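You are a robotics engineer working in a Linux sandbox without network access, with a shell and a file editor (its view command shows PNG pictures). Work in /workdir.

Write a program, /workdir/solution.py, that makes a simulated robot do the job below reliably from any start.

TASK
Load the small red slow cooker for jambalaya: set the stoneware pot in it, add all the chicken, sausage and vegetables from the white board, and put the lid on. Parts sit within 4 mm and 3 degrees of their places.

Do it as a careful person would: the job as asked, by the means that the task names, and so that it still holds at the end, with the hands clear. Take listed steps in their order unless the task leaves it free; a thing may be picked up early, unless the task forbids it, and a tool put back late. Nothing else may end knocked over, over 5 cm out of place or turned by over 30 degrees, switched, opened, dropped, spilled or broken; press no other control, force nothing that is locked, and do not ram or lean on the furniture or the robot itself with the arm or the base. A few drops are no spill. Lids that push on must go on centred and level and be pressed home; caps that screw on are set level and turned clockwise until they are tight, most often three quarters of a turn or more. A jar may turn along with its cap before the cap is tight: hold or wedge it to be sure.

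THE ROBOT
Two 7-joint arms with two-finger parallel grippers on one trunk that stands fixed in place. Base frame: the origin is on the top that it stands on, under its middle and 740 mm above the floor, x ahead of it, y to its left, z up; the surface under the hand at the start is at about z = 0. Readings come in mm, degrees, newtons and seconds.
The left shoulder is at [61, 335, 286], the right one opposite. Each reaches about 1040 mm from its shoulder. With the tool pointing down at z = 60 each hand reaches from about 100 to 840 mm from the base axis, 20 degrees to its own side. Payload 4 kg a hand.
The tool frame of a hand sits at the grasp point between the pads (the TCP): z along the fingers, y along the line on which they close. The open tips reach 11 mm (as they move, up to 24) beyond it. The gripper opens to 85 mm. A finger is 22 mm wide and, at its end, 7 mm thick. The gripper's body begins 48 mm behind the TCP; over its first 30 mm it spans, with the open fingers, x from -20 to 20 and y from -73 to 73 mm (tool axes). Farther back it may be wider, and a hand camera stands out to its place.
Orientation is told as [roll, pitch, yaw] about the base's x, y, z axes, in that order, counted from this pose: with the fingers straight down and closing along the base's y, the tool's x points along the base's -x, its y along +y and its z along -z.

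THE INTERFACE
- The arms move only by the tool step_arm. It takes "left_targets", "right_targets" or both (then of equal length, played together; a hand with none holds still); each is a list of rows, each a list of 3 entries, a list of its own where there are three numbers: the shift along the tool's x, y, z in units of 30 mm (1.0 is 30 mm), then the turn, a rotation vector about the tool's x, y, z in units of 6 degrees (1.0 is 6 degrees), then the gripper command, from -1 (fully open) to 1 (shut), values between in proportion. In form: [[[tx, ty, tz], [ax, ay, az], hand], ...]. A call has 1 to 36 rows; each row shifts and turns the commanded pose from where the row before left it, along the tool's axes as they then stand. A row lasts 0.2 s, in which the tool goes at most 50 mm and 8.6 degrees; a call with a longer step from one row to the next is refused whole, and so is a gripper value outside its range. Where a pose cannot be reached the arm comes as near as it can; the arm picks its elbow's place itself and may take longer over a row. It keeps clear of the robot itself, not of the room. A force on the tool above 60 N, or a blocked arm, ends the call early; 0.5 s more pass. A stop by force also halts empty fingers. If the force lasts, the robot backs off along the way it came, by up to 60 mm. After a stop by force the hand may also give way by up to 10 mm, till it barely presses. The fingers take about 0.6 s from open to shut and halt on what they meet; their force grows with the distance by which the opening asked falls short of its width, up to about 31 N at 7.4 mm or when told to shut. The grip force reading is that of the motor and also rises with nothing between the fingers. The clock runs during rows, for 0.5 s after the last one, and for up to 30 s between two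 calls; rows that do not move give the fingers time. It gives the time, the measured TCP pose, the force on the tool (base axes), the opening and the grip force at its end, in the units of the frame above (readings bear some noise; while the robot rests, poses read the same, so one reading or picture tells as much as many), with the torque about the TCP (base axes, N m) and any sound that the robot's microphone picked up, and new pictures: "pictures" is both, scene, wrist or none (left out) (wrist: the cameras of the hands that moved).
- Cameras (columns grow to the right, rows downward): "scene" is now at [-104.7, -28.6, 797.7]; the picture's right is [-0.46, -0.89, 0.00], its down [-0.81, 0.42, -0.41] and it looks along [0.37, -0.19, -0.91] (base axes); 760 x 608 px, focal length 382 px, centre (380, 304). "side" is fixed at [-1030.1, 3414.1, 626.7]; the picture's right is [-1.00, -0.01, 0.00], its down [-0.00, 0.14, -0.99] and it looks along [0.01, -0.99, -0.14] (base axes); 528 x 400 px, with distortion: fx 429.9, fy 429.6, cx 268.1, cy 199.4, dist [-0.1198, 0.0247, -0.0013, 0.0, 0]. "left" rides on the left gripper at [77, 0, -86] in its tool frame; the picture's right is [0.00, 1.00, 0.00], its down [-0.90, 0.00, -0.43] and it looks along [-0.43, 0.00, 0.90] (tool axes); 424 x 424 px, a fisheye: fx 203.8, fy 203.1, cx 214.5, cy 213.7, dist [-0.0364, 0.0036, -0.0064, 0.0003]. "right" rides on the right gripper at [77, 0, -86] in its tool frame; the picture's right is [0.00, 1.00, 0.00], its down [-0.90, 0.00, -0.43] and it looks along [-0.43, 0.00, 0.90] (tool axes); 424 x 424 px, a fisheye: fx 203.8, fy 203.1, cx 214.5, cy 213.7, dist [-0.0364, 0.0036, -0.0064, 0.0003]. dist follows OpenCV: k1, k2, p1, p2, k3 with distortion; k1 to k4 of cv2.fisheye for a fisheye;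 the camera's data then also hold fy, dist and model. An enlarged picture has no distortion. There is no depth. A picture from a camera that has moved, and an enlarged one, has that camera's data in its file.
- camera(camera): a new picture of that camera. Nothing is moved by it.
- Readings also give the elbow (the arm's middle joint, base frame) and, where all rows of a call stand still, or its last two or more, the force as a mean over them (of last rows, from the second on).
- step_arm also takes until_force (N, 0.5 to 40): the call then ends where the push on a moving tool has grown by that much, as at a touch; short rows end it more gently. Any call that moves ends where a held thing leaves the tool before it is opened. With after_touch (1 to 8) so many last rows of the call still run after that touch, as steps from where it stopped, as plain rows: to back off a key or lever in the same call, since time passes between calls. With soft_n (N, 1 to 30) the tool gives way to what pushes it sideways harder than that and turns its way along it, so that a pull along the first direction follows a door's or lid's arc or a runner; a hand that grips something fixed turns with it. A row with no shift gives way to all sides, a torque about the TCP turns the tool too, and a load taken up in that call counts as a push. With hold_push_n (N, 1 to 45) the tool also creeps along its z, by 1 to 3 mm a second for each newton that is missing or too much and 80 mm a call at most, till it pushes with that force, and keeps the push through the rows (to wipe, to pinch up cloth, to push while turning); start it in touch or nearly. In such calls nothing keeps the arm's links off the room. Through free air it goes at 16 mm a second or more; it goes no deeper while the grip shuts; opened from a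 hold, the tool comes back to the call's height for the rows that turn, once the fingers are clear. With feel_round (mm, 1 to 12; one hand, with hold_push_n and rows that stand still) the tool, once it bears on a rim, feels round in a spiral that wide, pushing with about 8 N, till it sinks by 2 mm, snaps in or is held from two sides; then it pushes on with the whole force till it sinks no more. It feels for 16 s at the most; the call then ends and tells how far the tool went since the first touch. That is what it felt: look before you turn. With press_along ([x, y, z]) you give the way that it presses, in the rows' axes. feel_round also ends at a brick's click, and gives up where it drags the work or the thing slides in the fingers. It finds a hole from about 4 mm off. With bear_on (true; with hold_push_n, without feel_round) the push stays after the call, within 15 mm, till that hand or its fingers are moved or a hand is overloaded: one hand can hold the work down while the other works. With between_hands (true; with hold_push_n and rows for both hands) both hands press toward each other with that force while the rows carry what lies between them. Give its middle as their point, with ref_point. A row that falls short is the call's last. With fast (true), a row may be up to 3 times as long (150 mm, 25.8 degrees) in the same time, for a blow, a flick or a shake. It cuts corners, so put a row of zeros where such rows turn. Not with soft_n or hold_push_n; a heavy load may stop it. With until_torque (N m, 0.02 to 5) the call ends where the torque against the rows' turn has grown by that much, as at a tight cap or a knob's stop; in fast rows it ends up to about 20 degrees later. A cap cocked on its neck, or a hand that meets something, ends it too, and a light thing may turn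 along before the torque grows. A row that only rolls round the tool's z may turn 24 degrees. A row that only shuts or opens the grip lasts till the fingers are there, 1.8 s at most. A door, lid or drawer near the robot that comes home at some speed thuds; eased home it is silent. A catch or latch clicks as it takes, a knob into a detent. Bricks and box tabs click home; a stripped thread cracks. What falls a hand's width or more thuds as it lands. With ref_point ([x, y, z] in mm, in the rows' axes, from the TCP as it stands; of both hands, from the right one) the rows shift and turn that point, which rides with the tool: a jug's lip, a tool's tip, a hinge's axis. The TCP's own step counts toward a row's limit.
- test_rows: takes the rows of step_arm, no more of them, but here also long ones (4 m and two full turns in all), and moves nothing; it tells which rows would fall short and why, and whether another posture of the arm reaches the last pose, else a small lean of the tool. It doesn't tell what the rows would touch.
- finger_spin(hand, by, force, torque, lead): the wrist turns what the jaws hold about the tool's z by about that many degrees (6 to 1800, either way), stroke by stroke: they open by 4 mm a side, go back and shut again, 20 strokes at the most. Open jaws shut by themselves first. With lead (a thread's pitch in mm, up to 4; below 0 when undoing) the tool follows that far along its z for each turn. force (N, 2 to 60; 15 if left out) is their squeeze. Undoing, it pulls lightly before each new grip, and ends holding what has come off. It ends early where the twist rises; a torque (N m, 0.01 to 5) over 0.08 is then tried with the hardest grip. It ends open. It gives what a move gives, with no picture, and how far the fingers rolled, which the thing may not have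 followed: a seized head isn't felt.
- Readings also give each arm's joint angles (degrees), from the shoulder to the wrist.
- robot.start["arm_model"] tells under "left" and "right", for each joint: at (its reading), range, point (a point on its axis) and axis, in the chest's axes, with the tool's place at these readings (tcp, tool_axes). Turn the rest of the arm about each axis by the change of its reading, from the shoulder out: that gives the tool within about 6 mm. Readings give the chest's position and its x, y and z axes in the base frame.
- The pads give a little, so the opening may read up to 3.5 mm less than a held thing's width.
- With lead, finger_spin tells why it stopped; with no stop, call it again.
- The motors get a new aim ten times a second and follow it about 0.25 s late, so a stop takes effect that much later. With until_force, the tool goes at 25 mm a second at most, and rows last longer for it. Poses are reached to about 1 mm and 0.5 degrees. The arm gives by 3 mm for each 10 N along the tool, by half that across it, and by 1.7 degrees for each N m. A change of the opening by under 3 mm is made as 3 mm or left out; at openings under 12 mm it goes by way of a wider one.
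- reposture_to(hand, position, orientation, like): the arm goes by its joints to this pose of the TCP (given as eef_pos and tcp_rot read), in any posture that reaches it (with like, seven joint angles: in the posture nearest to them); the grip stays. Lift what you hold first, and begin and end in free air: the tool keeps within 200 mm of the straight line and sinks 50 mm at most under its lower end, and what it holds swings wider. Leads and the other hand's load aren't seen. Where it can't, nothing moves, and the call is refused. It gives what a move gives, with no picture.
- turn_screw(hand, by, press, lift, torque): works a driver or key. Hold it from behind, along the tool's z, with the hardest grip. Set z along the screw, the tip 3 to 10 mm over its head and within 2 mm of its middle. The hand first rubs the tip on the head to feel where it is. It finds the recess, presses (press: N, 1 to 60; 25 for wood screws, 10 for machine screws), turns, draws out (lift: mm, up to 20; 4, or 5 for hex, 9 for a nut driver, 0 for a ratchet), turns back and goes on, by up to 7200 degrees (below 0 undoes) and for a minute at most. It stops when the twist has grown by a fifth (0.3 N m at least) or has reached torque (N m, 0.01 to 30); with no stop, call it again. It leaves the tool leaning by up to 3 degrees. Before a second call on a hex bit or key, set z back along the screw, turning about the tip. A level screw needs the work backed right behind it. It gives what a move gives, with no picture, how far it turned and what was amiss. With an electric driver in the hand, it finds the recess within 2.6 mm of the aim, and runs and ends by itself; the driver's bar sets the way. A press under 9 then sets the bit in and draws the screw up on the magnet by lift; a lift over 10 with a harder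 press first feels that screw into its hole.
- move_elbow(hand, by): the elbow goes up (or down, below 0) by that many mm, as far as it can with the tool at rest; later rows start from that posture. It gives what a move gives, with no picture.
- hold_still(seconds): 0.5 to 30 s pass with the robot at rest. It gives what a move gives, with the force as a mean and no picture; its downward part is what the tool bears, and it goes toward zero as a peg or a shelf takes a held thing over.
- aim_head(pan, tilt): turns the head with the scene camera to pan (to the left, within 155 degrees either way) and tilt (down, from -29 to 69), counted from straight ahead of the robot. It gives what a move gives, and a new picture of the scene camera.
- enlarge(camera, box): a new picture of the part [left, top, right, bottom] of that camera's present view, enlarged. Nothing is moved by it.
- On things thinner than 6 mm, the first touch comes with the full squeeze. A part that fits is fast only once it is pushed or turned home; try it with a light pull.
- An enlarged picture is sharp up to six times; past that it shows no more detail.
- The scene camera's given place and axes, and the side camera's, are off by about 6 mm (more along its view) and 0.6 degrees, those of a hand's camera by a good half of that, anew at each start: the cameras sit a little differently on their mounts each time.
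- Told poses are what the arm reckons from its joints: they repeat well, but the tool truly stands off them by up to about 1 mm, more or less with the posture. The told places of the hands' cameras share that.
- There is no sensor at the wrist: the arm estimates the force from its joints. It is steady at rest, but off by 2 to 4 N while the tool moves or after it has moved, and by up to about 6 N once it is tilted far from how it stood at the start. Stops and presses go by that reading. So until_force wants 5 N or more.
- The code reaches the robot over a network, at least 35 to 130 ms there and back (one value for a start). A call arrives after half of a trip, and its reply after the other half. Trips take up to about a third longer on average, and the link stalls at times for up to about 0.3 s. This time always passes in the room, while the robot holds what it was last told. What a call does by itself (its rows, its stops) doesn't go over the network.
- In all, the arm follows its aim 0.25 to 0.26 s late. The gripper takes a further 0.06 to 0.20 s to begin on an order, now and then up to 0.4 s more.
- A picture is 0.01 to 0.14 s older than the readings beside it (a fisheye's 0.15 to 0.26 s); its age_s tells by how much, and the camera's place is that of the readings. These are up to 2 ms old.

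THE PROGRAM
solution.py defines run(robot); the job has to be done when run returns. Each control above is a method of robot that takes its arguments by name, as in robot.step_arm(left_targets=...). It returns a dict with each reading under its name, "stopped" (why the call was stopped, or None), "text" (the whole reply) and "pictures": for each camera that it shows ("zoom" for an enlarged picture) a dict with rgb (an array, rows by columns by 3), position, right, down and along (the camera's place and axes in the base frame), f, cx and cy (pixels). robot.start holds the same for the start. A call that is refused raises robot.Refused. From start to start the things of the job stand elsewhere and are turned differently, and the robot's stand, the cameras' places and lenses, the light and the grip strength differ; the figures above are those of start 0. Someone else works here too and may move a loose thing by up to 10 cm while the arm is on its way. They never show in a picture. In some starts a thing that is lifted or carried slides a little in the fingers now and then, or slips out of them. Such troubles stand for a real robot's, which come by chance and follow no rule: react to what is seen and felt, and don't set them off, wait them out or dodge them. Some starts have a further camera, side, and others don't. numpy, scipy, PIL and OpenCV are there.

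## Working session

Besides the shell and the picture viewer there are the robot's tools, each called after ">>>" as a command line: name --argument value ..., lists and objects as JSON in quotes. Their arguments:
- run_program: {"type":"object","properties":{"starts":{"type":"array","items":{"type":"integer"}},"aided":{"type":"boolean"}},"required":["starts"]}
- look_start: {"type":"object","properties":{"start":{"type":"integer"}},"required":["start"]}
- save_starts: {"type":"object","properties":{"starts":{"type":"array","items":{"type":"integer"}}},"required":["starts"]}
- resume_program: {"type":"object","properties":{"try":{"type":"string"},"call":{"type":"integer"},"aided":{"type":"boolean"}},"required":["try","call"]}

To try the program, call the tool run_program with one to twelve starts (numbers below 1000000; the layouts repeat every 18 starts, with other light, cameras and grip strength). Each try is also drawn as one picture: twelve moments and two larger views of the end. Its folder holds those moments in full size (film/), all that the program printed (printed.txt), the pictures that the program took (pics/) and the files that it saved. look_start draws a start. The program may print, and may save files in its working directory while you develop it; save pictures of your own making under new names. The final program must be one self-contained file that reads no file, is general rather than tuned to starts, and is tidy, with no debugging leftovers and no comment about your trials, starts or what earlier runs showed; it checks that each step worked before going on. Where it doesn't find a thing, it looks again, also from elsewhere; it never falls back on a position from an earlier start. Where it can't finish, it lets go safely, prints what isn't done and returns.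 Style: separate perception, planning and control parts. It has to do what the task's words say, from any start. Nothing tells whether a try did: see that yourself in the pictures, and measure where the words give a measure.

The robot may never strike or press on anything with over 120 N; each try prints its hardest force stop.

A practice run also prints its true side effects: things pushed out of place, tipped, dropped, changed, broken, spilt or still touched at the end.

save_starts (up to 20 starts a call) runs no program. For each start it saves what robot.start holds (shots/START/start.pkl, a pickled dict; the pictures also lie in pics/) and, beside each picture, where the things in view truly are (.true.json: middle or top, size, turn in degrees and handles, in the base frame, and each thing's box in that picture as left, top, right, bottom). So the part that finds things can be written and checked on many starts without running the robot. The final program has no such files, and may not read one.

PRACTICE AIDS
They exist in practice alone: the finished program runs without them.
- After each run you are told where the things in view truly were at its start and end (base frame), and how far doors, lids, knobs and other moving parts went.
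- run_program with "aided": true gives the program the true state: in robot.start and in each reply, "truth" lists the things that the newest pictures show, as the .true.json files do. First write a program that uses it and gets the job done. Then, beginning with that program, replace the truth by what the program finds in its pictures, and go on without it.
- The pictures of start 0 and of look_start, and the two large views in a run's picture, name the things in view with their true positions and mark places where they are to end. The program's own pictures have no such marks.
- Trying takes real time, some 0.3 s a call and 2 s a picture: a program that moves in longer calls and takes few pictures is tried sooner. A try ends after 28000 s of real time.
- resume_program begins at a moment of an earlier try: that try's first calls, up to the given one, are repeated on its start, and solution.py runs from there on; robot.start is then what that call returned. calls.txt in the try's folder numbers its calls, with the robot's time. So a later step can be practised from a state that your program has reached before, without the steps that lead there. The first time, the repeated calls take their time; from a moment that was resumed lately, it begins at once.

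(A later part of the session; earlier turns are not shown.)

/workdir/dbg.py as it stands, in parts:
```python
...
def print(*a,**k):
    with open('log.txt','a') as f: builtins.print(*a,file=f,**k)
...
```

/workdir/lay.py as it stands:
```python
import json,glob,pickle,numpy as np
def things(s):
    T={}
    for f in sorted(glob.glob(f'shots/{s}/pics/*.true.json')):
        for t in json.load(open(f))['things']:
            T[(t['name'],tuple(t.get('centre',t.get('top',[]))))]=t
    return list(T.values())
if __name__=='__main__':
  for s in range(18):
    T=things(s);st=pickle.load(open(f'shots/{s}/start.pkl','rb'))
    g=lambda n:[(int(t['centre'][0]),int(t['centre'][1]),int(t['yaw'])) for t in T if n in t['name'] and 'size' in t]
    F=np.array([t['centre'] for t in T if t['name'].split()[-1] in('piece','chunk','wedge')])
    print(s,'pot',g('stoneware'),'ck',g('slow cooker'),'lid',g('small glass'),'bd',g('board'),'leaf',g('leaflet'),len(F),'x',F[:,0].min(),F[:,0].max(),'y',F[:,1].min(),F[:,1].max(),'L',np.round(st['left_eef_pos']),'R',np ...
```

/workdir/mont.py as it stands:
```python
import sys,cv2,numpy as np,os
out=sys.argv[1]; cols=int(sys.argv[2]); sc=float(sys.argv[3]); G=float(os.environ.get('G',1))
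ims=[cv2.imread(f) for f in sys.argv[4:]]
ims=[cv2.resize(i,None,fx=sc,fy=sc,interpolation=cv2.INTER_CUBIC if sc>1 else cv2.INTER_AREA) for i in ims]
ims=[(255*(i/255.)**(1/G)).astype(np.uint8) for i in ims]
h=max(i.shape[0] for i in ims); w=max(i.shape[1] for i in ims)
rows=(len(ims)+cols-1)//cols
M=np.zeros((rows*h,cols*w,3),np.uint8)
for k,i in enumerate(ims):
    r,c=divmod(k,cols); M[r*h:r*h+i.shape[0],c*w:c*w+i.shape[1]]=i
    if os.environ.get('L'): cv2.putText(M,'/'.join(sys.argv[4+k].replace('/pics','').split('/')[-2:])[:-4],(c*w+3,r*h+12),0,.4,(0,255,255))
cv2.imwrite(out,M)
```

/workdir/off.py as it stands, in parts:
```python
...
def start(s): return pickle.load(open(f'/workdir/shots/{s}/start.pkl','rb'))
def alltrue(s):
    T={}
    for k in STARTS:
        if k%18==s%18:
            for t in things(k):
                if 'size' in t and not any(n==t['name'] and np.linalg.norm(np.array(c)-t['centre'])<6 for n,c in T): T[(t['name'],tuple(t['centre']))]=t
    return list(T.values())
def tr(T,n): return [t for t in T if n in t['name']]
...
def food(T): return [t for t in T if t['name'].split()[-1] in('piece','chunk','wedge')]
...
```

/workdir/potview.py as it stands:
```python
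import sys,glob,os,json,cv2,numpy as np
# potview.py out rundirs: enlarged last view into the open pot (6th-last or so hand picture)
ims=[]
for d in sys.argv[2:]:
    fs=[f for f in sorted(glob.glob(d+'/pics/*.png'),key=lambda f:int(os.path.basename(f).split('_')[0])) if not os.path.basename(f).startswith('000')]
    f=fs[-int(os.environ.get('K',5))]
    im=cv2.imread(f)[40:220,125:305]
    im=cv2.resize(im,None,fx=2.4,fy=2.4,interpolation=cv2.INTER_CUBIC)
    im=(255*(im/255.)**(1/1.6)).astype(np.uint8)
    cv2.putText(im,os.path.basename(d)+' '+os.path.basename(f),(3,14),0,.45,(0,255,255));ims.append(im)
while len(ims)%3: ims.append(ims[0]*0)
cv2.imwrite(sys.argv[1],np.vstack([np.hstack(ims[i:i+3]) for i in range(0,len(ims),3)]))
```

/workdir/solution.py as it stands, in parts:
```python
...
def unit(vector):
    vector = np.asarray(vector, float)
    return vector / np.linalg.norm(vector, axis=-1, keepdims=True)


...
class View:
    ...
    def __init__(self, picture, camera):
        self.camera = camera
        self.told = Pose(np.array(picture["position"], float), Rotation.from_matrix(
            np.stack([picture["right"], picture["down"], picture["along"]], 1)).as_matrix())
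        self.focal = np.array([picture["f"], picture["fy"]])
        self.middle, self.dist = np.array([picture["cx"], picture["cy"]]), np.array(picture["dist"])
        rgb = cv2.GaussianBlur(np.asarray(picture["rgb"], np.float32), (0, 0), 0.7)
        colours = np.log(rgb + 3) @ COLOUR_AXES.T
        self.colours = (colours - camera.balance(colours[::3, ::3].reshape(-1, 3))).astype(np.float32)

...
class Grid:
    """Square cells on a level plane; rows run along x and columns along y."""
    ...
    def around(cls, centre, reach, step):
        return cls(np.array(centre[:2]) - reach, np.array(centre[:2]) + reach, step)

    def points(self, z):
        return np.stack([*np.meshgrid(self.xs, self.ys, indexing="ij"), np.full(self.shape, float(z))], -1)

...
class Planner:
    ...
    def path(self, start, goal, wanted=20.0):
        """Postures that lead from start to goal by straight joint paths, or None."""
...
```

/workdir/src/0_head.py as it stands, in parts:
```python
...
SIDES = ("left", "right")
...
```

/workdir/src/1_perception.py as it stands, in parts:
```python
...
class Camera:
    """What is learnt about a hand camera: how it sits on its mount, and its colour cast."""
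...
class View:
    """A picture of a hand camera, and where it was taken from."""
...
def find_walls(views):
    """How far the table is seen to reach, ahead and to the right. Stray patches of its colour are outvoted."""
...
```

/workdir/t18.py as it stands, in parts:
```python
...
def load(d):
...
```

>>> run_program --starts '[228,229,230,231,232,233]'

```text
start 228: the program ran to its end; ended at 1006 s after 655 calls; force stops 0; side effects: none; picture: runs/052_start228/film.png
truly, at the start (base frame, mm): small red slow cooker middle [340.0, -137.0, 59.0], turned -93.0 degrees; black stoneware pot middle [292.0, -460.0, 48.0], turned -38.0 degrees; chicken piece middle [284.0, 243.0, 20.0], turned -39.0 degrees; chicken piece middle [478.0, 161.0, 12.0], turned 15.0 degrees; tomato chunk middle [488.0, 233.0, 10.0], turned -109.0 degrees; tomato chunk middle [367.0, 180.0, 18.0], turned 11.0 degrees; celery piece middle [266.0, 45.0, 17.0], turned 9.0 degrees; celery piece middle [134.0, 97.0, 9.0], turned -76.0 degrees; bell pepper piece middle [133.0, 228.0, 9.0], turned 15.0 degrees; onion wedge middle [54.0, 68.0, 10.0], turned 17.0 degrees; sausage piece middle [237.0, 177.0, 20.0], turned 59.0 degrees; sausage piece middle [115.0, -116.0, 12.0], turned 99.0 degrees; sausage piece middle [316.0, 90.0, 20.0], turned 98.0 degrees; small glass lid middle [537.0, -8.0, 26.0], turned -85.0 degrees; white cutting board middle [306.0, 148.0, 4.0], turned -90.0 degrees; small cooker dial middle [211.0, -130.0, 49.0], turned to 0.0 degrees (shut 0.0, open 180.0)
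truly, at the end (base frame, mm): small red slow cooker middle [340.0, -137.0, 59.0], turned -93.0 degrees; black stoneware pot middle [334.0, -136.0, 84.0], turned -93.0 degrees; chicken piece middle [295.0, -113.0, 54.0], turned -30.0 degrees; chicken piece middle [372.0, -113.0, 54.0], turned 32.0 degrees; tomato chunk middle [269.0, -136.0, 59.0], turned 118.0 degrees; tomato chunk middle [327.0, -124.0, 57.0], turned 31.0 degrees; celery piece middle [332.0, -182.0, 51.0], turned 6.0 degrees; celery piece middle [354.0, -136.0, 60.0], turned -135.0 degrees; bell pepper piece middle [301.0, -156.0, 74.0], turned 37.0 degrees; onion wedge middle [291.0, -164.0, 52.0], turned -172.0 degrees; sausage piece middle [333.0, -92.0, 54.0], turned 144.0 degrees; sausage piece middle [326.0, -154.0, 54.0], turned 88.0 degrees; sausage piece middle [373.0, -158.0, 54.0], turned 74.0 degrees; small glass lid middle [333.0, -136.0, 150.0], turned -85.0 degrees; cooked shrimp middle [269.0, 525.0, 16.0], turned -20.0 degrees; jambalaya leaflet middle [620.0, -367.0, 133.0], turned -91.0 degrees
truly, parts that move: small cooker dial turns from 0 (shut) to 180 (open) degrees: 0 at the start, 0 to 0 on the way, 0 at the end
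The cooker is loaded.

start 229: the program ran to its end; ended at 1176 s after 737 calls; force stops 0; side effects: none; picture: runs/052_start229/film.png
truly, at the start (base frame, mm): small red slow cooker middle [310.0, -291.0, 59.0], turned -84.0 degrees; black stoneware pot middle [387.0, -570.0, 48.0], turned 2.0 degrees; chicken piece middle [326.0, 147.0, 12.0], turned 179.0 degrees; chicken piece middle [81.0, -46.0, 12.0], turned 12.0 degrees; tomato chunk middle [129.0, 9.0, 10.0], turned 155.0 degrees; tomato chunk middle [414.0, 18.0, 14.0], turned -142.0 degrees; celery piece middle [100.0, -163.0, 9.0], turned -38.0 degrees; celery piece middle [353.0, -39.0, 17.0], turned 81.0 degrees; bell pepper piece middle [336.0, -92.0, 17.0], turned 75.0 degrees; onion wedge middle [411.0, -42.0, 15.0], turned -152.0 degrees; sausage piece middle [298.0, 83.0, 20.0], turned 104.0 degrees; sausage piece middle [85.0, 93.0, 12.0], turned -178.0 degrees; sausage piece middle [476.0, -6.0, 12.0], turned -52.0 degrees; small glass lid middle [582.0, -147.0, 26.0], turned 93.0 degrees; jambalaya leaflet middle [643.0, -478.0, 133.0], turned -89.0 degrees; shrimp platter leaflet middle [642.0, 185.0, 133.0], turned -90.0 degrees
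truly, at the end (base frame, mm): small red slow cooker middle [310.0, -291.0, 59.0], turned -84.0 degrees; black stoneware pot middle [301.0, -292.0, 84.0], turned -85.0 degrees; chicken piece middle [341.0, -314.0, 54.0], turned 60.0 degrees; chicken piece middle [291.0, -308.0, 54.0], turned 88.0 degrees; tomato chunk middle [288.0, -275.0, 57.0], turned 64.0 degrees; tomato chunk middle [317.0, -279.0, 84.0], turned -150.0 degrees; celery piece middle [316.0, -333.0, 60.0], turned -148.0 degrees; celery piece middle [338.0, -318.0, 84.0], turned 147.0 degrees; bell pepper piece middle [338.0, -236.0, 58.0], turned 94.0 degrees; onion wedge middle [347.0, -289.0, 77.0], turned -166.0 degrees; sausage piece middle [342.0, -270.0, 54.0], turned 129.0 degrees; sausage piece middle [318.0, -289.0, 56.0], turned 27.0 degrees; sausage piece middle [303.0, -247.0, 54.0], turned -150.0 degrees; small glass lid middle [302.0, -291.0, 150.0], turned 93.0 degrees; blue shrimp platter middle [368.0, 580.0, 12.0], turned -90.0 degrees; cooked shrimp middle [269.0, 375.0, 16.0], turned -20.0 degrees
truly, parts that move: small cooker dial turns from 0 (shut) to 180 (open) degrees: 0 at the start, 0 to 0 on the way, 0 at the end
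The cooker is loaded.

start 230: the program ran to its end; ended at 995 s after 624 calls; force stops 0; side effects: none; picture: runs/052_start230/film.png
truly, at the start (base frame, mm): small red slow cooker middle [351.0, -252.0, 59.0], turned -90.0 degrees; black stoneware pot middle [372.0, -535.0, 48.0], turned -10.0 degrees; chicken piece middle [272.0, 181.0, 18.0], turned 81.0 degrees; chicken piece middle [394.0, 28.0, 20.0], turned -76.0 degrees; tomato chunk middle [492.0, 76.0, 10.0], turned -117.0 degrees; tomato chunk middle [453.0, 135.0, 10.0], turned 8.0 degrees; celery piece middle [464.0, 189.0, 9.0], turned 45.0 degrees; celery piece middle [263.0, 81.0, 17.0], turned -60.0 degrees; bell pepper piece middle [106.0, 45.0, 9.0], turned -7.0 degrees; onion wedge middle [141.0, 199.0, 10.0], turned -101.0 degrees; sausage piece middle [216.0, 145.0, 20.0], turned 168.0 degrees; sausage piece middle [329.0, -23.0, 20.0], turned 23.0 degrees; sausage piece middle [175.0, -206.0, 12.0], turned 47.0 degrees; small glass lid middle [576.0, -101.0, 26.0], turned -99.0 degrees; jambalaya leaflet middle [642.0, -440.0, 133.0], turned -90.0 degrees; small cooker dial middle [222.0, -251.0, 49.0], turned to 0.0 degrees (shut 0.0, open 180.0)
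truly, at the end (base frame, mm): small red slow cooker middle [351.0, -252.0, 59.0], turned -90.0 degrees; black stoneware pot middle [343.0, -253.0, 84.0], turned -91.0 degrees; chicken piece middle [310.0, -252.0, 54.0], turned -2.0 degrees; chicken piece middle [365.0, -253.0, 54.0], turned -151.0 degrees; tomato chunk middle [407.0, -245.0, 56.0], turned -74.0 degrees; tomato chunk middle [384.0, -232.0, 73.0], turned 32.0 degrees; celery piece middle [342.0, -238.0, 57.0], turned 68.0 degrees; celery piece middle [363.0, -283.0, 76.0], turned -61.0 degrees; bell pepper piece middle [380.0, -311.0, 58.0], turned -42.0 degrees; sausage piece middle [364.0, -214.0, 54.0], turned -133.0 degrees; sausage piece middle [320.0, -214.0, 54.0], turned -33.0 degrees; sausage piece middle [342.0, -299.0, 54.0], turned 28.0 degrees; small glass lid middle [343.0, -253.0, 150.0], turned -99.0 degrees; small cooker dial middle [222.0, -251.0, 49.0], turned to 0.0 degrees (shut 0.0, open 180.0); cooked shrimp middle [271.0, 420.0, 16.0], turned -19.0 degrees; blue shrimp platter middle [368.0, 630.0, 12.0], turned -90.0 degrees
truly, parts that move: small cooker dial turns from 0 (shut) to 180 (open) degrees: 0 at the start, 0 to 0 on the way, 0 at the end
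The cooker is loaded.

start 231: the program ran to its end; ended at 954 s after 600 calls; force stops 0; side effects: none; picture: runs/052_start231/film.png
truly, at the start (base frame, mm): small red slow cooker middle [356.0, -190.0, 59.0], turned -90.0 degrees; black stoneware pot middle [343.0, -520.0, 48.0], turned 151.0 degrees; chicken piece middle [306.0, 68.0, 20.0], turned -7.0 degrees; chicken piece middle [282.0, 244.0, 12.0], turned 33.0 degrees; tomato chunk middle [414.0, 221.0, 10.0], turned -88.0 degrees; tomato chunk middle [476.0, 121.0, 10.0], turned 101.0 degrees; celery piece middle [411.0, 105.0, 14.0], turned 100.0 degrees; celery piece middle [123.0, -57.0, 9.0], turned -4.0 degrees; bell pepper piece middle [205.0, 270.0, 13.0], turned -85.0 degrees; onion wedge middle [237.0, 80.0, 18.0], turned 134.0 degrees; sausage piece middle [88.0, 103.0, 12.0], turned -58.0 degrees; sausage piece middle [490.0, 193.0, 12.0], turned 28.0 degrees; sausage piece middle [145.0, 97.0, 12.0], turned 123.0 degrees; small glass lid middle [528.0, -25.0, 26.0], turned -90.0 degrees; small cooker dial middle [227.0, -190.0, 49.0], turned to 0.0 degrees (shut 0.0, open 180.0); cooked shrimp middle [359.0, 309.0, 16.0], turned -10.0 degrees
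truly, at the end (base frame, mm): small red slow cooker middle [356.0, -190.0, 59.0], turned -90.0 degrees; black stoneware pot middle [350.0, -190.0, 84.0], turned 90.0 degrees; chicken piece middle [375.0, -190.0, 54.0], turned -88.0 degrees; chicken piece middle [339.0, -171.0, 54.0], turned -59.0 degrees; tomato chunk middle [387.0, -212.0, 84.0], turned -120.0 degrees; tomato chunk middle [327.0, -219.0, 74.0], turned 29.0 degrees; celery piece middle [324.0, -251.0, 58.0], turned -173.0 degrees; celery piece middle [312.0, -214.0, 53.0], turned -136.0 degrees; bell pepper piece middle [390.0, -222.0, 58.0], turned 97.0 degrees; onion wedge middle [300.0, -157.0, 51.0], turned 15.0 degrees; sausage piece middle [373.0, -151.0, 54.0], turned -130.0 degrees; sausage piece middle [304.0, -188.0, 54.0], turned 122.0 degrees; sausage piece middle [352.0, -234.0, 54.0], turned 80.0 degrees; small glass lid middle [350.0, -191.0, 150.0], turned -90.0 degrees; cooked shrimp middle [269.0, 475.0, 16.0], turned -20.0 degrees; blue shrimp platter middle [368.0, 680.0, 12.0], turned -90.0 degrees
truly, parts that move: small cooker dial turns from 0 (shut) to 180 (open) degrees: 0 at the start, 0 to 0 on the way, 0 at the end
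The cooker is loaded.

start 232: the program ran to its end; ended at 1001 s after 659 calls; force stops 0; side effects: none; picture: runs/052_start232/film.png
truly, at the start (base frame, mm): small red slow cooker middle [228.0, -102.0, 59.0], turned 97.0 degrees; black stoneware pot middle [343.0, -413.0, 48.0], turned 168.0 degrees; chicken piece middle [254.0, 338.0, 16.0], turned -53.0 degrees; chicken piece middle [121.0, 135.0, 12.0], turned 172.0 degrees; tomato chunk middle [421.0, 216.0, 15.0], turned -27.0 degrees; tomato chunk middle [483.0, 310.0, 10.0], turned -156.0 degrees; celery piece middle [223.0, 284.0, 17.0], turned 175.0 degrees; celery piece middle [234.0, 78.0, 17.0], turned -2.0 degrees; bell pepper piece middle [446.0, -210.0, 9.0], turned -12.0 degrees; onion wedge middle [474.0, 236.0, 10.0], turned -77.0 degrees; sausage piece middle [89.0, 217.0, 12.0], turned 66.0 degrees; sausage piece middle [283.0, 96.0, 20.0], turned -81.0 degrees; sausage piece middle [307.0, 330.0, 16.0], turned 56.0 degrees; small glass lid middle [542.0, 59.0, 26.0], turned -82.0 degrees; shrimp platter leaflet middle [642.0, 385.0, 133.0], turned -90.0 degrees; cooked shrimp middle [447.0, 492.0, 16.0], turned 30.0 degrees
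truly, at the end (base frame, mm): small red slow cooker middle [227.0, -102.0, 59.0], turned 97.0 degrees; black stoneware pot middle [235.0, -102.0, 84.0], turned 96.0 degrees; chicken piece middle [235.0, -59.0, 54.0], turned -91.0 degrees; chicken piece middle [276.0, -124.0, 54.0], turned 148.0 degrees; tomato chunk middle [212.0, -104.0, 73.0], turned 170.0 degrees; tomato chunk middle [202.0, -47.0, 58.0], turned -106.0 degrees; celery piece middle [174.0, -102.0, 59.0], turned 165.0 degrees; celery piece middle [214.0, -82.0, 58.0], turned 122.0 degrees; bell pepper piece middle [198.0, -115.0, 51.0], turned 106.0 degrees; onion wedge middle [235.0, -101.0, 52.0], turned -85.0 degrees; sausage piece middle [281.0, -75.0, 54.0], turned 140.0 degrees; sausage piece middle [235.0, -144.0, 54.0], turned -172.0 degrees; sausage piece middle [190.0, -75.0, 56.0], turned 59.0 degrees; small glass lid middle [235.0, -102.0, 150.0], turned -82.0 degrees; cooked shrimp middle [269.0, 575.0, 16.0], turned -20.0 degrees; cooked shrimp middle [268.0, 492.0, 16.0], turned 20.0 degrees
truly, parts that move: small cooker dial turns from 0 (shut) to 180 (open) degrees: 0 at the start, 0 to 0 on the way, 0 at the end
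The cooker is loaded.

start 233: the program ran to its end; ended at 1098 s after 666 calls; force stops 0; side effects: none; picture: runs/052_start233/film.png
truly, at the start (base frame, mm): small red slow cooker middle [234.0, -592.0, 59.0], turned -171.0 degrees; black stoneware pot middle [304.0, -911.0, 48.0], turned 144.0 degrees; chicken piece middle [298.0, -335.0, 20.0], turned 13.0 degrees; chicken piece middle [375.0, -219.0, 20.0], turned 110.0 degrees; tomato chunk middle [442.0, -194.0, 10.0], turned 71.0 degrees; tomato chunk middle [261.0, -407.0, 18.0], turned 0.0 degrees; celery piece middle [192.0, -321.0, 13.0], turned -118.0 degrees; celery piece middle [463.0, -298.0, 9.0], turned -164.0 degrees; bell pepper piece middle [159.0, -156.0, 9.0], turned -89.0 degrees; onion wedge middle [451.0, -615.0, 10.0], turned 113.0 degrees; sausage piece middle [123.0, -222.0, 12.0], turned -87.0 degrees; sausage piece middle [387.0, -337.0, 20.0], turned 145.0 degrees; sausage piece middle [262.0, -209.0, 20.0], turned 135.0 degrees; small glass lid middle [604.0, -450.0, 26.0], turned -81.0 degrees; shrimp platter leaflet middle [642.0, -115.0, 133.0], turned -90.0 degrees; cooked shrimp middle [449.0, -91.0, 16.0], turned -5.0 degrees
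truly, at the end (base frame, mm): small red slow cooker middle [234.0, -592.0, 59.0], turned -171.0 degrees; black stoneware pot middle [233.0, -584.0, 84.0], turned -171.0 degrees; chicken piece middle [245.0, -575.0, 54.0], turned -13.0 degrees; chicken piece middle [192.0, -607.0, 54.0], turned 29.0 degrees; tomato chunk middle [286.0, -549.0, 56.0], turned 137.0 degrees; tomato chunk middle [210.0, -577.0, 59.0], turned 5.0 degrees; celery piece middle [288.0, -583.0, 51.0], turned -99.0 degrees; celery piece middle [244.0, -600.0, 58.0], turned 108.0 degrees; bell pepper piece middle [263.0, -643.0, 58.0], turned 21.0 degrees; onion wedge middle [196.0, -558.0, 52.0], turned 177.0 degrees; sausage piece middle [280.0, -612.0, 54.0], turned 155.0 degrees; sausage piece middle [232.0, -541.0, 54.0], turned 149.0 degrees; sausage piece middle [234.0, -634.0, 54.0], turned 50.0 degrees; small glass lid middle [233.0, -585.0, 150.0], turned -81.0 degrees; small cooker dial middle [214.0, -464.0, 49.0], turned to 0.0 degrees (shut 0.0, open 180.0)
truly, parts that move: small cooker dial turns from 0 (shut) to 180 (open) degrees: 0 at the start, 0 to 0 on the way, 0 at the end
The cooker is loaded.
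```

```bash
cd /workdir && python potview.py pv.png runs/051_start222 runs/051_start224 runs/051_start226 runs/052_start230
```

```text
(no output)
```

View /workdir/pv.png

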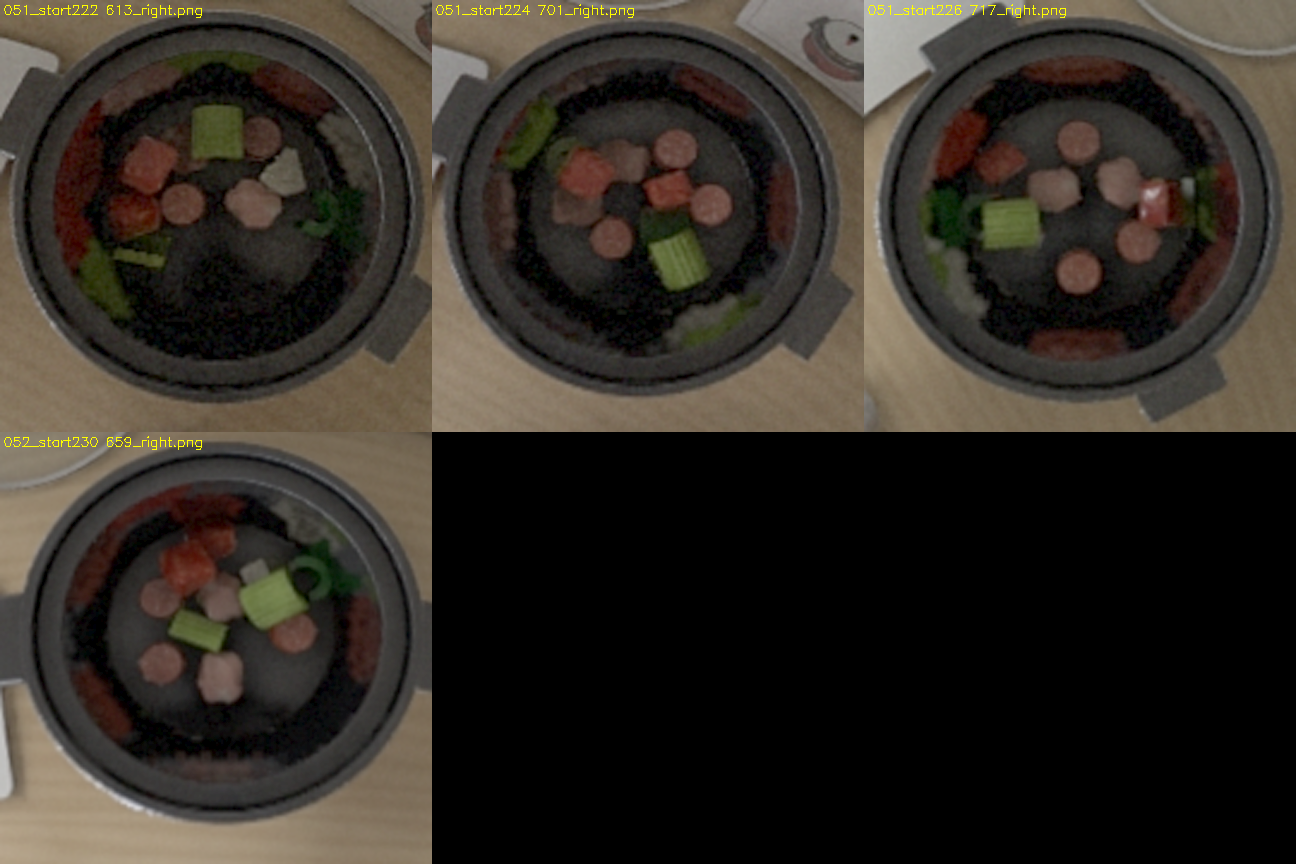

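```bash
cd /workdir && cat > hov.py <<'E'
import sys,glob,os,json,cv2,numpy as np
import solution as S
# hov.py out rundir x y: top-down rectified crops of the pot from all hand pictures taken above it
d,x,y=sys.argv[2],float(sys.argv[3]),float(sys.argv[4]);ims=[]
for f in sorted(glob.glob(d+'/pics/*.png'),key=lambda f:int(os.path.basename(f).split('_')[0])):
    j=f[:-4]+'.json'
    if not os.path.exists(j) or 'right' not in f and 'left' not in f: continue
    c=json.load(open(j));p=np.array(c['position'])
    if np.hypot(p[0]-x,p[1]-y)>90 or not 290<p[2]<330: continue
    g=S.Grid.around((x,y),90,0.75).points(60)[::-1,::-1]
    s=S.unit((g-p)@np.stack([c['right'],c['down'],c['along']],1));a=np.arccos(s[...,2:])
    b=a*(1+sum(k*a**(2*i+2) for i,k in enumerate(c['dist'])))
    px=(np.array([c['cx'],c['cy']])+c['f']*b*s[...,:2]/np.sin(a)).astype(np.float32)
    im=cv2.remap(cv2.imread(f),px[...,0],px[...,1],cv2.INTER_CUBIC);im=(255*(im/255.)**(1/1.6)).astype(np.uint8)
    cv2.putText(im,os.path.basename(f),(3,14),0,.45,(0,255,255));ims.append(im)
ims=ims[int(sys.argv[5]):int(sys.argv[6])]
cv2.imwrite(sys.argv[1],np.hstack(ims))
E
python hov.py a.png runs/051_start222 297 -240 4 9; python hov.py b.png runs/050_start218 296 -392 4 9; python mont.py pv.png 1 1 a.png b.png; rm -rf __pycache__
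```

```text
(no output)
```

View /workdir/pv.png

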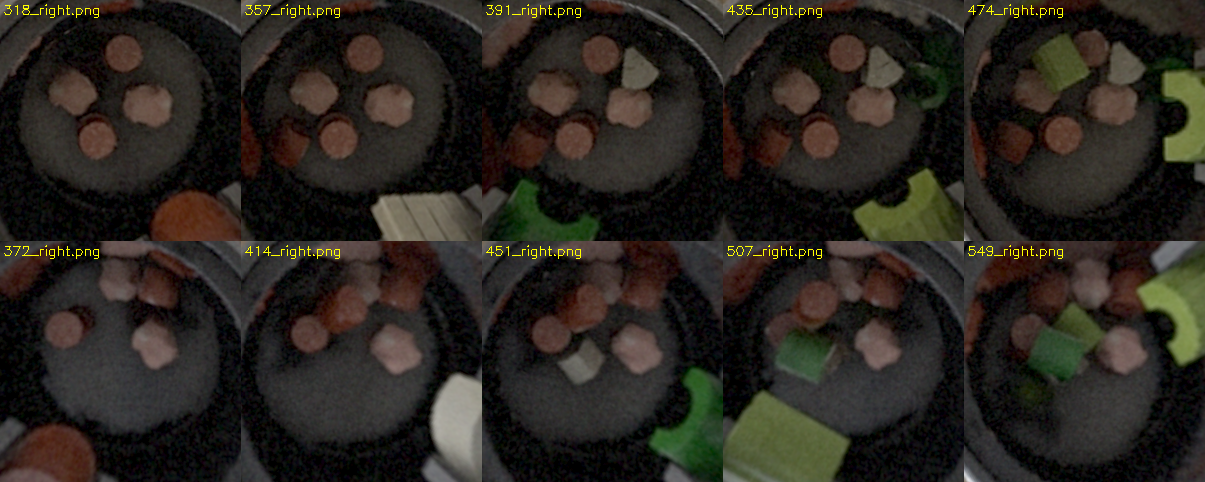

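```bash
cd /workdir && ls; cat off.py | head -40; ls shots | tr '\n' ' '
```

```text
a.png
b.png
col.py
core.py
dbg.py
ed.py
exp.py
exp0.py
hov.py
kin.py
lay.py
lg.sh
lp.py
mk.sh
mont.py
off.py
pic.py
pics
pl.py
pl2.py
potview.py
pv.png
runs
shots
solution.py
src
src_bak_044
src_bak_047
src_bak_049
start0
summ.py
t1.py
t10.py
t11.py
t12.py
t13.py
t14.py
t15.py
t16.py
t17.py
t18.py
t2.py
t3.py
t4.py
t5.py
t6.py
t7.py
t8.py
t9.py
tools.py
v
xlib.py
import numpy as np,cv2,os,pickle,json,glob,time
exec(''.join(l for n in('0_head','1_perception','2_plan','3_control','4_task') for l in open(f'/workdir/src/{n}.py') if os.environ.get('D') and 'print' in l or not l.rstrip().endswith('#D')))
from lay import things
np.set_printoptions(precision=1,suppress=True,linewidth=200)
STARTS=sorted(int(s) for s in os.listdir('/workdir/shots'))
def start(s): return pickle.load(open(f'/workdir/shots/{s}/start.pkl','rb'))
def alltrue(s):
    T={}
    for k in STARTS:
        if k%18==s%18:
            for t in things(k):
                if 'size' in t and not any(n==t['name'] and np.linalg.norm(np.array(c)-t['centre'])<6 for n,c in T): T[(t['name'],tuple(t['centre']))]=t
    return list(T.values())
def tr(T,n): return [t for t in T if n in t['name']]
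def paint(c):
    l=np.nan_to_num(c,nan=-5)+[4.5,0,-.33]
    return np.clip(np.exp(l@np.linalg.inv(COLOUR_AXES).T),0,255).astype(np.uint8)[::-1,::-1,::-1].copy()
def loadpic(f):
    d=json.load(open(f.replace('.png','.json')));d['rgb']=cv2.imread(f)[:,:,::-1].copy();return d
def loadrun(d):
    s=int(d.split('start')[-1]);cams={h:Camera() for h in SIDES};out=[]
    fs=[f for f in sorted(glob.glob(d+'/pics/*.png'),key=lambda f:int(os.path.basename(f).split('_')[0])) if f.endswith(('left.png','right.png'))]
    m=json.load(open(d+'/meta.json'));tags=['start']*2+m['tags']
    for f,t in zip(fs,tags):
        h='left' if 'left' in f else 'right';v=View(loadpic(f),cams[h]);v.tag=t;v.side=h;v.file=f;out.append(v)
    return s,out,m['things']
RUNS=[d for d in sorted(glob.glob('/workdir/runs/01[123]_*')) if os.path.exists(d+'/meta.json')]
def food(T): return [t for t in T if t['name'].split()[-1] in('piece','chunk','wedge')]
class FakeRobot:
    Refused=RuntimeError
    def __init__(s,st): s.start=st
def truescene(s,walls,seated=True):
    T=alltrue(s);k=tr(T,'slow cooker')[0];kc=at_height(k['centre'],0)+8*heading(k['yaw']-90);p=tr(T,'stoneware')[0];sc=Scene(walls)
    sc.cooker=Vessel(kc,k['yaw']);sc.pot=Vessel(kc+POT_SEAT*UP,k['yaw']) if seated else Vessel(at_height(p['centre'],0),p['yaw'])
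    sc.lid=Vessel(at_height(tr(T,'small glass')[0]['centre'],0))
    for l in tr(T,'leaflet'):
        m=at_height(l['centre'],0)-90*heading(l['yaw']+90);h=210*heading(l['yaw']+180);sc.leaflets.append((m-h,m+h))
    return sc,food(T)
0 1 10 11 12 13 14 15 16 17 18 19 2 20 21 22 23 24 25 26 27 28 29 3 30 31 32 33 34 35 36 37 38 39 4 40 41 42 43 44 45 46 47 48 49 5 50 51 52 53 6 7 70 71 8 88 89 9 
```

```bash
cd /workdir && cat pl.py; echo ------; cat pl2.py; echo -----; python - <<'E'
from off import *
for s in range(18):
    st=start(s);T=alltrue(s)
    k=tr(T,'slow cooker');p=tr(T,'stoneware');l=tr(T,'small glass');b=tr(T,'cutting board');lf=tr(T,'leaflet')
    f=lambda X:[(int(t['centre'][0]),int(t['centre'][1]),int(t['yaw'])) for t in X]
    print(s,'K',f(k),'P',f(p),'L',f(l),'B',f(b),'lf',f(lf))
E
```

```text
import json,sys,numpy as np,cv2
D=sum([json.load(open(f)) for f in sys.argv[1:]],[])
ks=sorted({d[0] for d in D});im=np.full((700,330*len(ks),3),255,np.uint8)
for j,k in enumerate(ks):
    x0=330*j+20;cv2.putText(im,k,(x0,15),0,.6,(0,0,0))
    for f in range(0,41,10): cv2.line(im,(x0,340-f*8),(x0+300,340-f*8),(200,200,200))
    for o in range(22,33,2):
        cv2.line(im,(x0+(o-22)*28,20),(x0+(o-22)*28,680),(220,220,220));cv2.putText(im,str(o),(x0+(o-22)*28-8,355),0,.4,(0,0,0));cv2.line(im,(x0,680-(o-22)*28),(x0+300,680-(o-22)*28),(220,220,220))
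    for d in D:
        if d[0]==k:
            c=(0,0,255) if d[4] else (200,0,0);x=int(x0+(d[1]-22)*28)
            cv2.circle(im,(x,int(340-d[3]*8)),2,c,-1);cv2.circle(im,(x,int(680-(d[2]-22)*28)),2,c,-1)
cv2.imwrite('v/a.png',im)
------
import sys,glob,re
for d in sorted(glob.glob(f'runs/{sys.argv[1]}_*')):
    print('==',d);line=''
    for l in open(d+'/log.txt'):
        t=l.split()
        if l.startswith('piece'):
            if line: print(line)
            line=t[1][:3]
        elif l.startswith('  grasp'): line+=' w'+t[t.index('width')+1]
        elif l.startswith('   pinch'): line+=f' {t[1]}/{t[2]}/{t[3]}' if float(t[3])>1.3 else ' .'
        elif l.startswith('   deep'): line+=f' D{t[1]}/{t[2]}/{t[3]}'
        elif l.startswith('   up'): line+=f' up {t[1]}/{t[2]}'
        elif l.startswith('  drop'): line+=f' in {t[-2]}/{t[-1]}'
        elif l.startswith('    !') and line: line+=' !'+('LEFT' if 'left the tool' in l else '')+('THUD' if 'thud' in l else '')
        elif l.startswith('FAILED'): line+=' '+l.strip()[:50]
    print(line)
-----
0 K [(306, -190, -90)] P [(286, -476, -84)] L [(504, -46, -95)] B [(256, 98, -90)] lf [(561, -405, -86), (592, 285, -90)]
1 K [(356, -140, -90)] P [(320, -481, -138)] L [(567, 5, -99)] B [] lf [(634, -331, -90), (642, 335, -90)]
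2 K [(304, -391, -83)] P [(242, -705, -7)] L [(555, -243, -90)] B [] lf [(642, 85, -90), (620, -619, -90)]
3 K [(264, -250, -86)] P [(265, -552, -100)] L [(509, -95, -81)] B [(256, 48, -90)] lf [(579, -447, -85), (592, 235, -90)]
4 K [(356, -290, -90)] P [(368, -611, 26)] L [(548, -149, -100)] B [] lf [(642, -490, -90), (642, 185, -90)]
5 K [(354, -290, -90)] P [(315, -614, 31)] L [(548, -142, -95)] B [(306, -2, -90)] lf [(642, 185, -90), (642, -476, -90)]
6 K [(306, -240, -90)] P [(263, -520, 11)] L [(541, -111, -87)] B [] lf [(592, 235, -90), (586, -452, -94)]
7 K [(356, -190, -90)] P [(264, -494, 106)] L [(539, -57, -92)] B [] lf [(642, 285, -90)]
8 K [(356, -290, -90)] P [(217, -573, -170)] L [(574, -150, -95)] B [(306, -2, -90)] lf [(642, 185, -90), (606, -487, -93)]
9 K [(356, -190, -90)] P [(271, -484, -89)] L [(587, -60, -88)] B [(306, 98, -90)] lf [(634, -407, -91), (642, 285, -90)]
10 K [(356, -290, -90)] P [(186, -590, -92)] L [(571, -150, -99)] B [(306, -2, -90)] lf [(642, 185, -90)]
11 K [(301, -284, -88)] P [(320, -592, 9)] L [(523, -157, -90)] B [] lf [(584, -493, -92), (592, 185, -90)]
12 K [(340, -136, -93)] P [(293, -460, -38)] L [(537, -8, -85)] B [(306, 148, -90)] lf [(642, 335, -90)]
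13 K [(310, -291, -84)] P [(387, -570, 2)] L [(582, -147, 93)] B [] lf [(643, -478, -89)]
14 K [(351, -252, -90)] P [(372, -535, -10)] L [(576, -102, -99)] B [] lf [(642, 235, -90), (642, -440, -90)]
15 K [(356, -190, -90)] P [(343, -520, 151)] L [(528, -25, -90)] B [] lf [(642, 285, -90)]
16 K [(228, -102, 97)] P [(343, -413, 168)] L [(542, 59, -82)] B [(313, 193, -93)] lf []
17 K [(234, -592, -171)] P [(304, -911, 144)] L [(604, -450, -81)] B [] lf [(642, -115, -90)]
```

```bash
cd /workdir && python - <<'E'
from off import *
for s in range(18):
    T=alltrue(s);sl=[t for t in tr(T,'shrimp platter leaflet')]
    yb={16:198,13:-2}.get(s);xb=306
    if sl: xb,yb=sl[0]['centre'][0]-336,sl[0]['centre'][1]-187
    o=np.array([xb,yb]);g=lambda n:(np.array(tr(T,n)[0]['centre'][:2])-o).round().astype(int)
    F=np.array([t['centre'][:2] for t in food(T)])-o
    st=start(s);arms=[View(st['pictures'][h],Camera()) for h in SIDES]
    print(s,o,'K',g('slow cooker'),'P',g('stoneware'),'L',g('small glass'),'food',F.min(0),F.max(0),'walls',find_walls(arms), 'hands',np.round(st['left_eef_pos']),np.round(st['right_eef_pos']))
E
grep -h "SURVEY" runs/049_*/log.txt | cut -c1-150 | awk 'NR%2==1' | head -8; grep -h "SURVEY" runs/043_*/log.txt | cut -c1-150 | tail -4
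```

```text
0 [256.  98.] K [  50 -288] P [  30 -574] L [ 248 -144] food [-207.  -97.] [164. 109.] walls (np.float64(690.0), np.float64(-655.0)) hands [345. 150. 385.] [ 490. -234.  322.]
1 [306. 148.] K [  50 -288] P [  14 -629] L [ 261 -143] food [-204. -320.] [163. 152.] walls (np.float64(735.0), np.float64(-600.0)) hands [388. 248. 336.] [ 428. -168.  306.]
2 [ 306. -102.] K [  -2 -289] P [ -64 -603] L [ 249 -141] food [-262. -134.] [169. 144.] walls (np.float64(745.0), np.float64(-845.0)) hands [454. -70. 386.] [ 324. -476.  379.]
3 [256.  48.] K [   8 -298] P [   9 -600] L [ 253 -143] food [-212. -190.] [177. 149.] walls (np.float64(690.0), np.float64(-685.0)) hands [364.  96. 348.] [ 514. -435.  301.]
4 [306.  -2.] K [  50 -288] P [  62 -609] L [ 242 -147] food [-231. -256.] [199. 202.] walls (np.float64(740.0), np.float64(-745.0)) hands [455.  66. 379.] [ 506. -430.  324.]
5 [306.  -2.] K [  48 -288] P [   9 -612] L [ 242 -140] food [-254. -190.] [165. 156.] walls (np.float64(735.0), np.float64(-745.0)) hands [458. -33. 386.] [ 354. -293.  385.]
6 [256.  48.] K [  50 -288] P [   7 -568] L [ 285 -159] food [-248. -195.] [193. 148.] walls (np.float64(690.0), np.float64(-705.0)) hands [451.  93. 312.] [ 391. -243.  376.]
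7 [306.  98.] K [  50 -288] P [ -42 -592] L [ 233 -155] food [-223. -239.] [198. 161.] walls (np.float64(750.0), np.float64(-635.0)) hands [407. 212. 279.] [ 501. -213.  282.]
8 [306.  -2.] K [  50 -288] P [ -89 -571] L [ 268 -148] food [-182. -250.] [161. 132.] walls (np.float64(740.0), np.float64(-750.0)) hands [543.  -3. 313.] [ 384. -507.  362.]
9 [306.  98.] K [  50 -288] P [ -35 -582] L [ 281 -158] food [-156. -216.] [199. 168.] walls (np.float64(740.0), np.float64(-645.0)) hands [538.  72. 327.] [ 447. -310.  290.]
10 [306.  -2.] K [  50 -288] P [-120 -588] L [ 265 -148] food [-200.  -76.] [178. 136.] walls (np.float64(740.0), np.float64(-745.0)) hands [363.  98. 356.] [ 466. -279.  334.]
11 [256.  -2.] K [  45 -282] P [  64 -590] L [ 267 -155] food [-253. -158.] [169. 118.] walls (np.float64(695.0), np.float64(-750.0)) hands [460.  19. 377.] [ 443. -444.  282.]
12 [306. 148.] K [  34 -284] P [ -13 -608] L [ 231 -156] food [-252. -264.] [182.  95.] walls (np.float64(740.0), np.float64(-595.0)) hands [429. 166. 337.] [ 439. -136.  324.]
13 [306  -2] K [   4 -289] P [  81 -568] L [ 276 -145] food [-225. -161.] [170. 149.] walls (np.float64(735.0), np.float64(-745.0)) hands [459. -24. 387.] [ 426. -454.  287.]
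14 [306.  48.] K [  45 -300] P [  66 -583] L [ 270 -150] food [-200. -254.] [186. 150.] walls (np.float64(745.0), np.float64(-700.0)) hands [452.  84. 349.] [ 377. -263.  363.]
15 [306.  98.] K [  50 -288] P [  37 -618] L [ 222 -123] food [-218. -155.] [184. 172.] walls (np.float64(735.0), np.float64(-640.0)) hands [496. 223. 301.] [ 430. -162.  344.]
16 [306 198] K [ -78 -300] P [  37 -611] L [ 236 -139] food [-217. -408.] [177. 140.] walls (np.float64(740.0), np.float64(-535.0)) hands [371. 448. 337.] [376. -15. 286.]
17 [ 306. -302.] K [ -72 -290] P [  -2 -609] L [ 298 -148] food [-183. -313.] [157. 146.] walls (np.float64(740.0), np.float64(-1040.0)) hands [541. -50. 298.] [ 388. -559.  336.]
SURVEY t 55.2 (695.0, -650.0) leaf [array([495.,  85., 495., 505.]), array([ 495., -624.,  465., -206.])] ('cooker', array([ 302.2, -186.8,    0. ])) 
SURVEY t 852.5 (695.0, -640.0) leaf [array([495.,  80., 495., 500.]), array([ 480., -624.,  450., -206.])] ('cooker', array([ 298.3, -189.5,    0. ]))
SURVEY t 48.0 (730.0, -590.0) leaf [array([545., 125., 545., 545.]), array([ 535., -545.,  535., -125.]), array([ 535., -540.,  535., -120.])] ('cooke
SURVEY t 58.7 (745.0, -845.0) leaf [array([ 550., -120.,  550.,  300.]), array([ 550., -125.,  550.,  295.]), array([ 525., -830.,  525., -410.]), arr
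SURVEY t 58.1 (695.0, -695.0) leaf [array([495.,  25., 495., 445.]), array([ 505., -669.,  475., -251.])] ('cooker', array([ 257. , -249.5,    0. ])) 
SURVEY t 56.4 (745.0, -740.0) leaf [array([545., -25., 545., 395.]), array([ 550., -705.,  550., -285.])] ('cooker', array([ 344.2, -289.1,   -0. ])) 
SURVEY t 51.9 (745.0, -745.0) leaf [array([545., -25., 545., 395.]), array([ 550., -690.,  550., -270.])] ('cooker', array([ 349.7, -290.4,    0. ])) 
SURVEY t 58.9 (745.0, -845.0) leaf [array([ 545., -125.,  545.,  295.]), array([ 525., -835.,  525., -415.]), array([ 472.,  618.,  328., 1012.])] ('c
SURVEY t 895.9 (745.0, -845.0) leaf [array([ 550., -125.,  550.,  295.]), array([ 530., -835.,  530., -415.]), array([ 472.,  618.,  328., 1012.])] ('
SURVEY t 53.0 (695.0, -695.0) leaf [array([500.,  30., 500., 450.]), array([ 505., -674.,  475., -256.])] ('cooker', array([ 256.8, -251.2,    0. ])) 
SURVEY t 1008.7 (695.0, -695.0) leaf [array([495.,  30., 495., 450.]), array([ 500., -669.,  470., -251.])] ('cooker', array([ 256.3, -250.3,    0. ])
```

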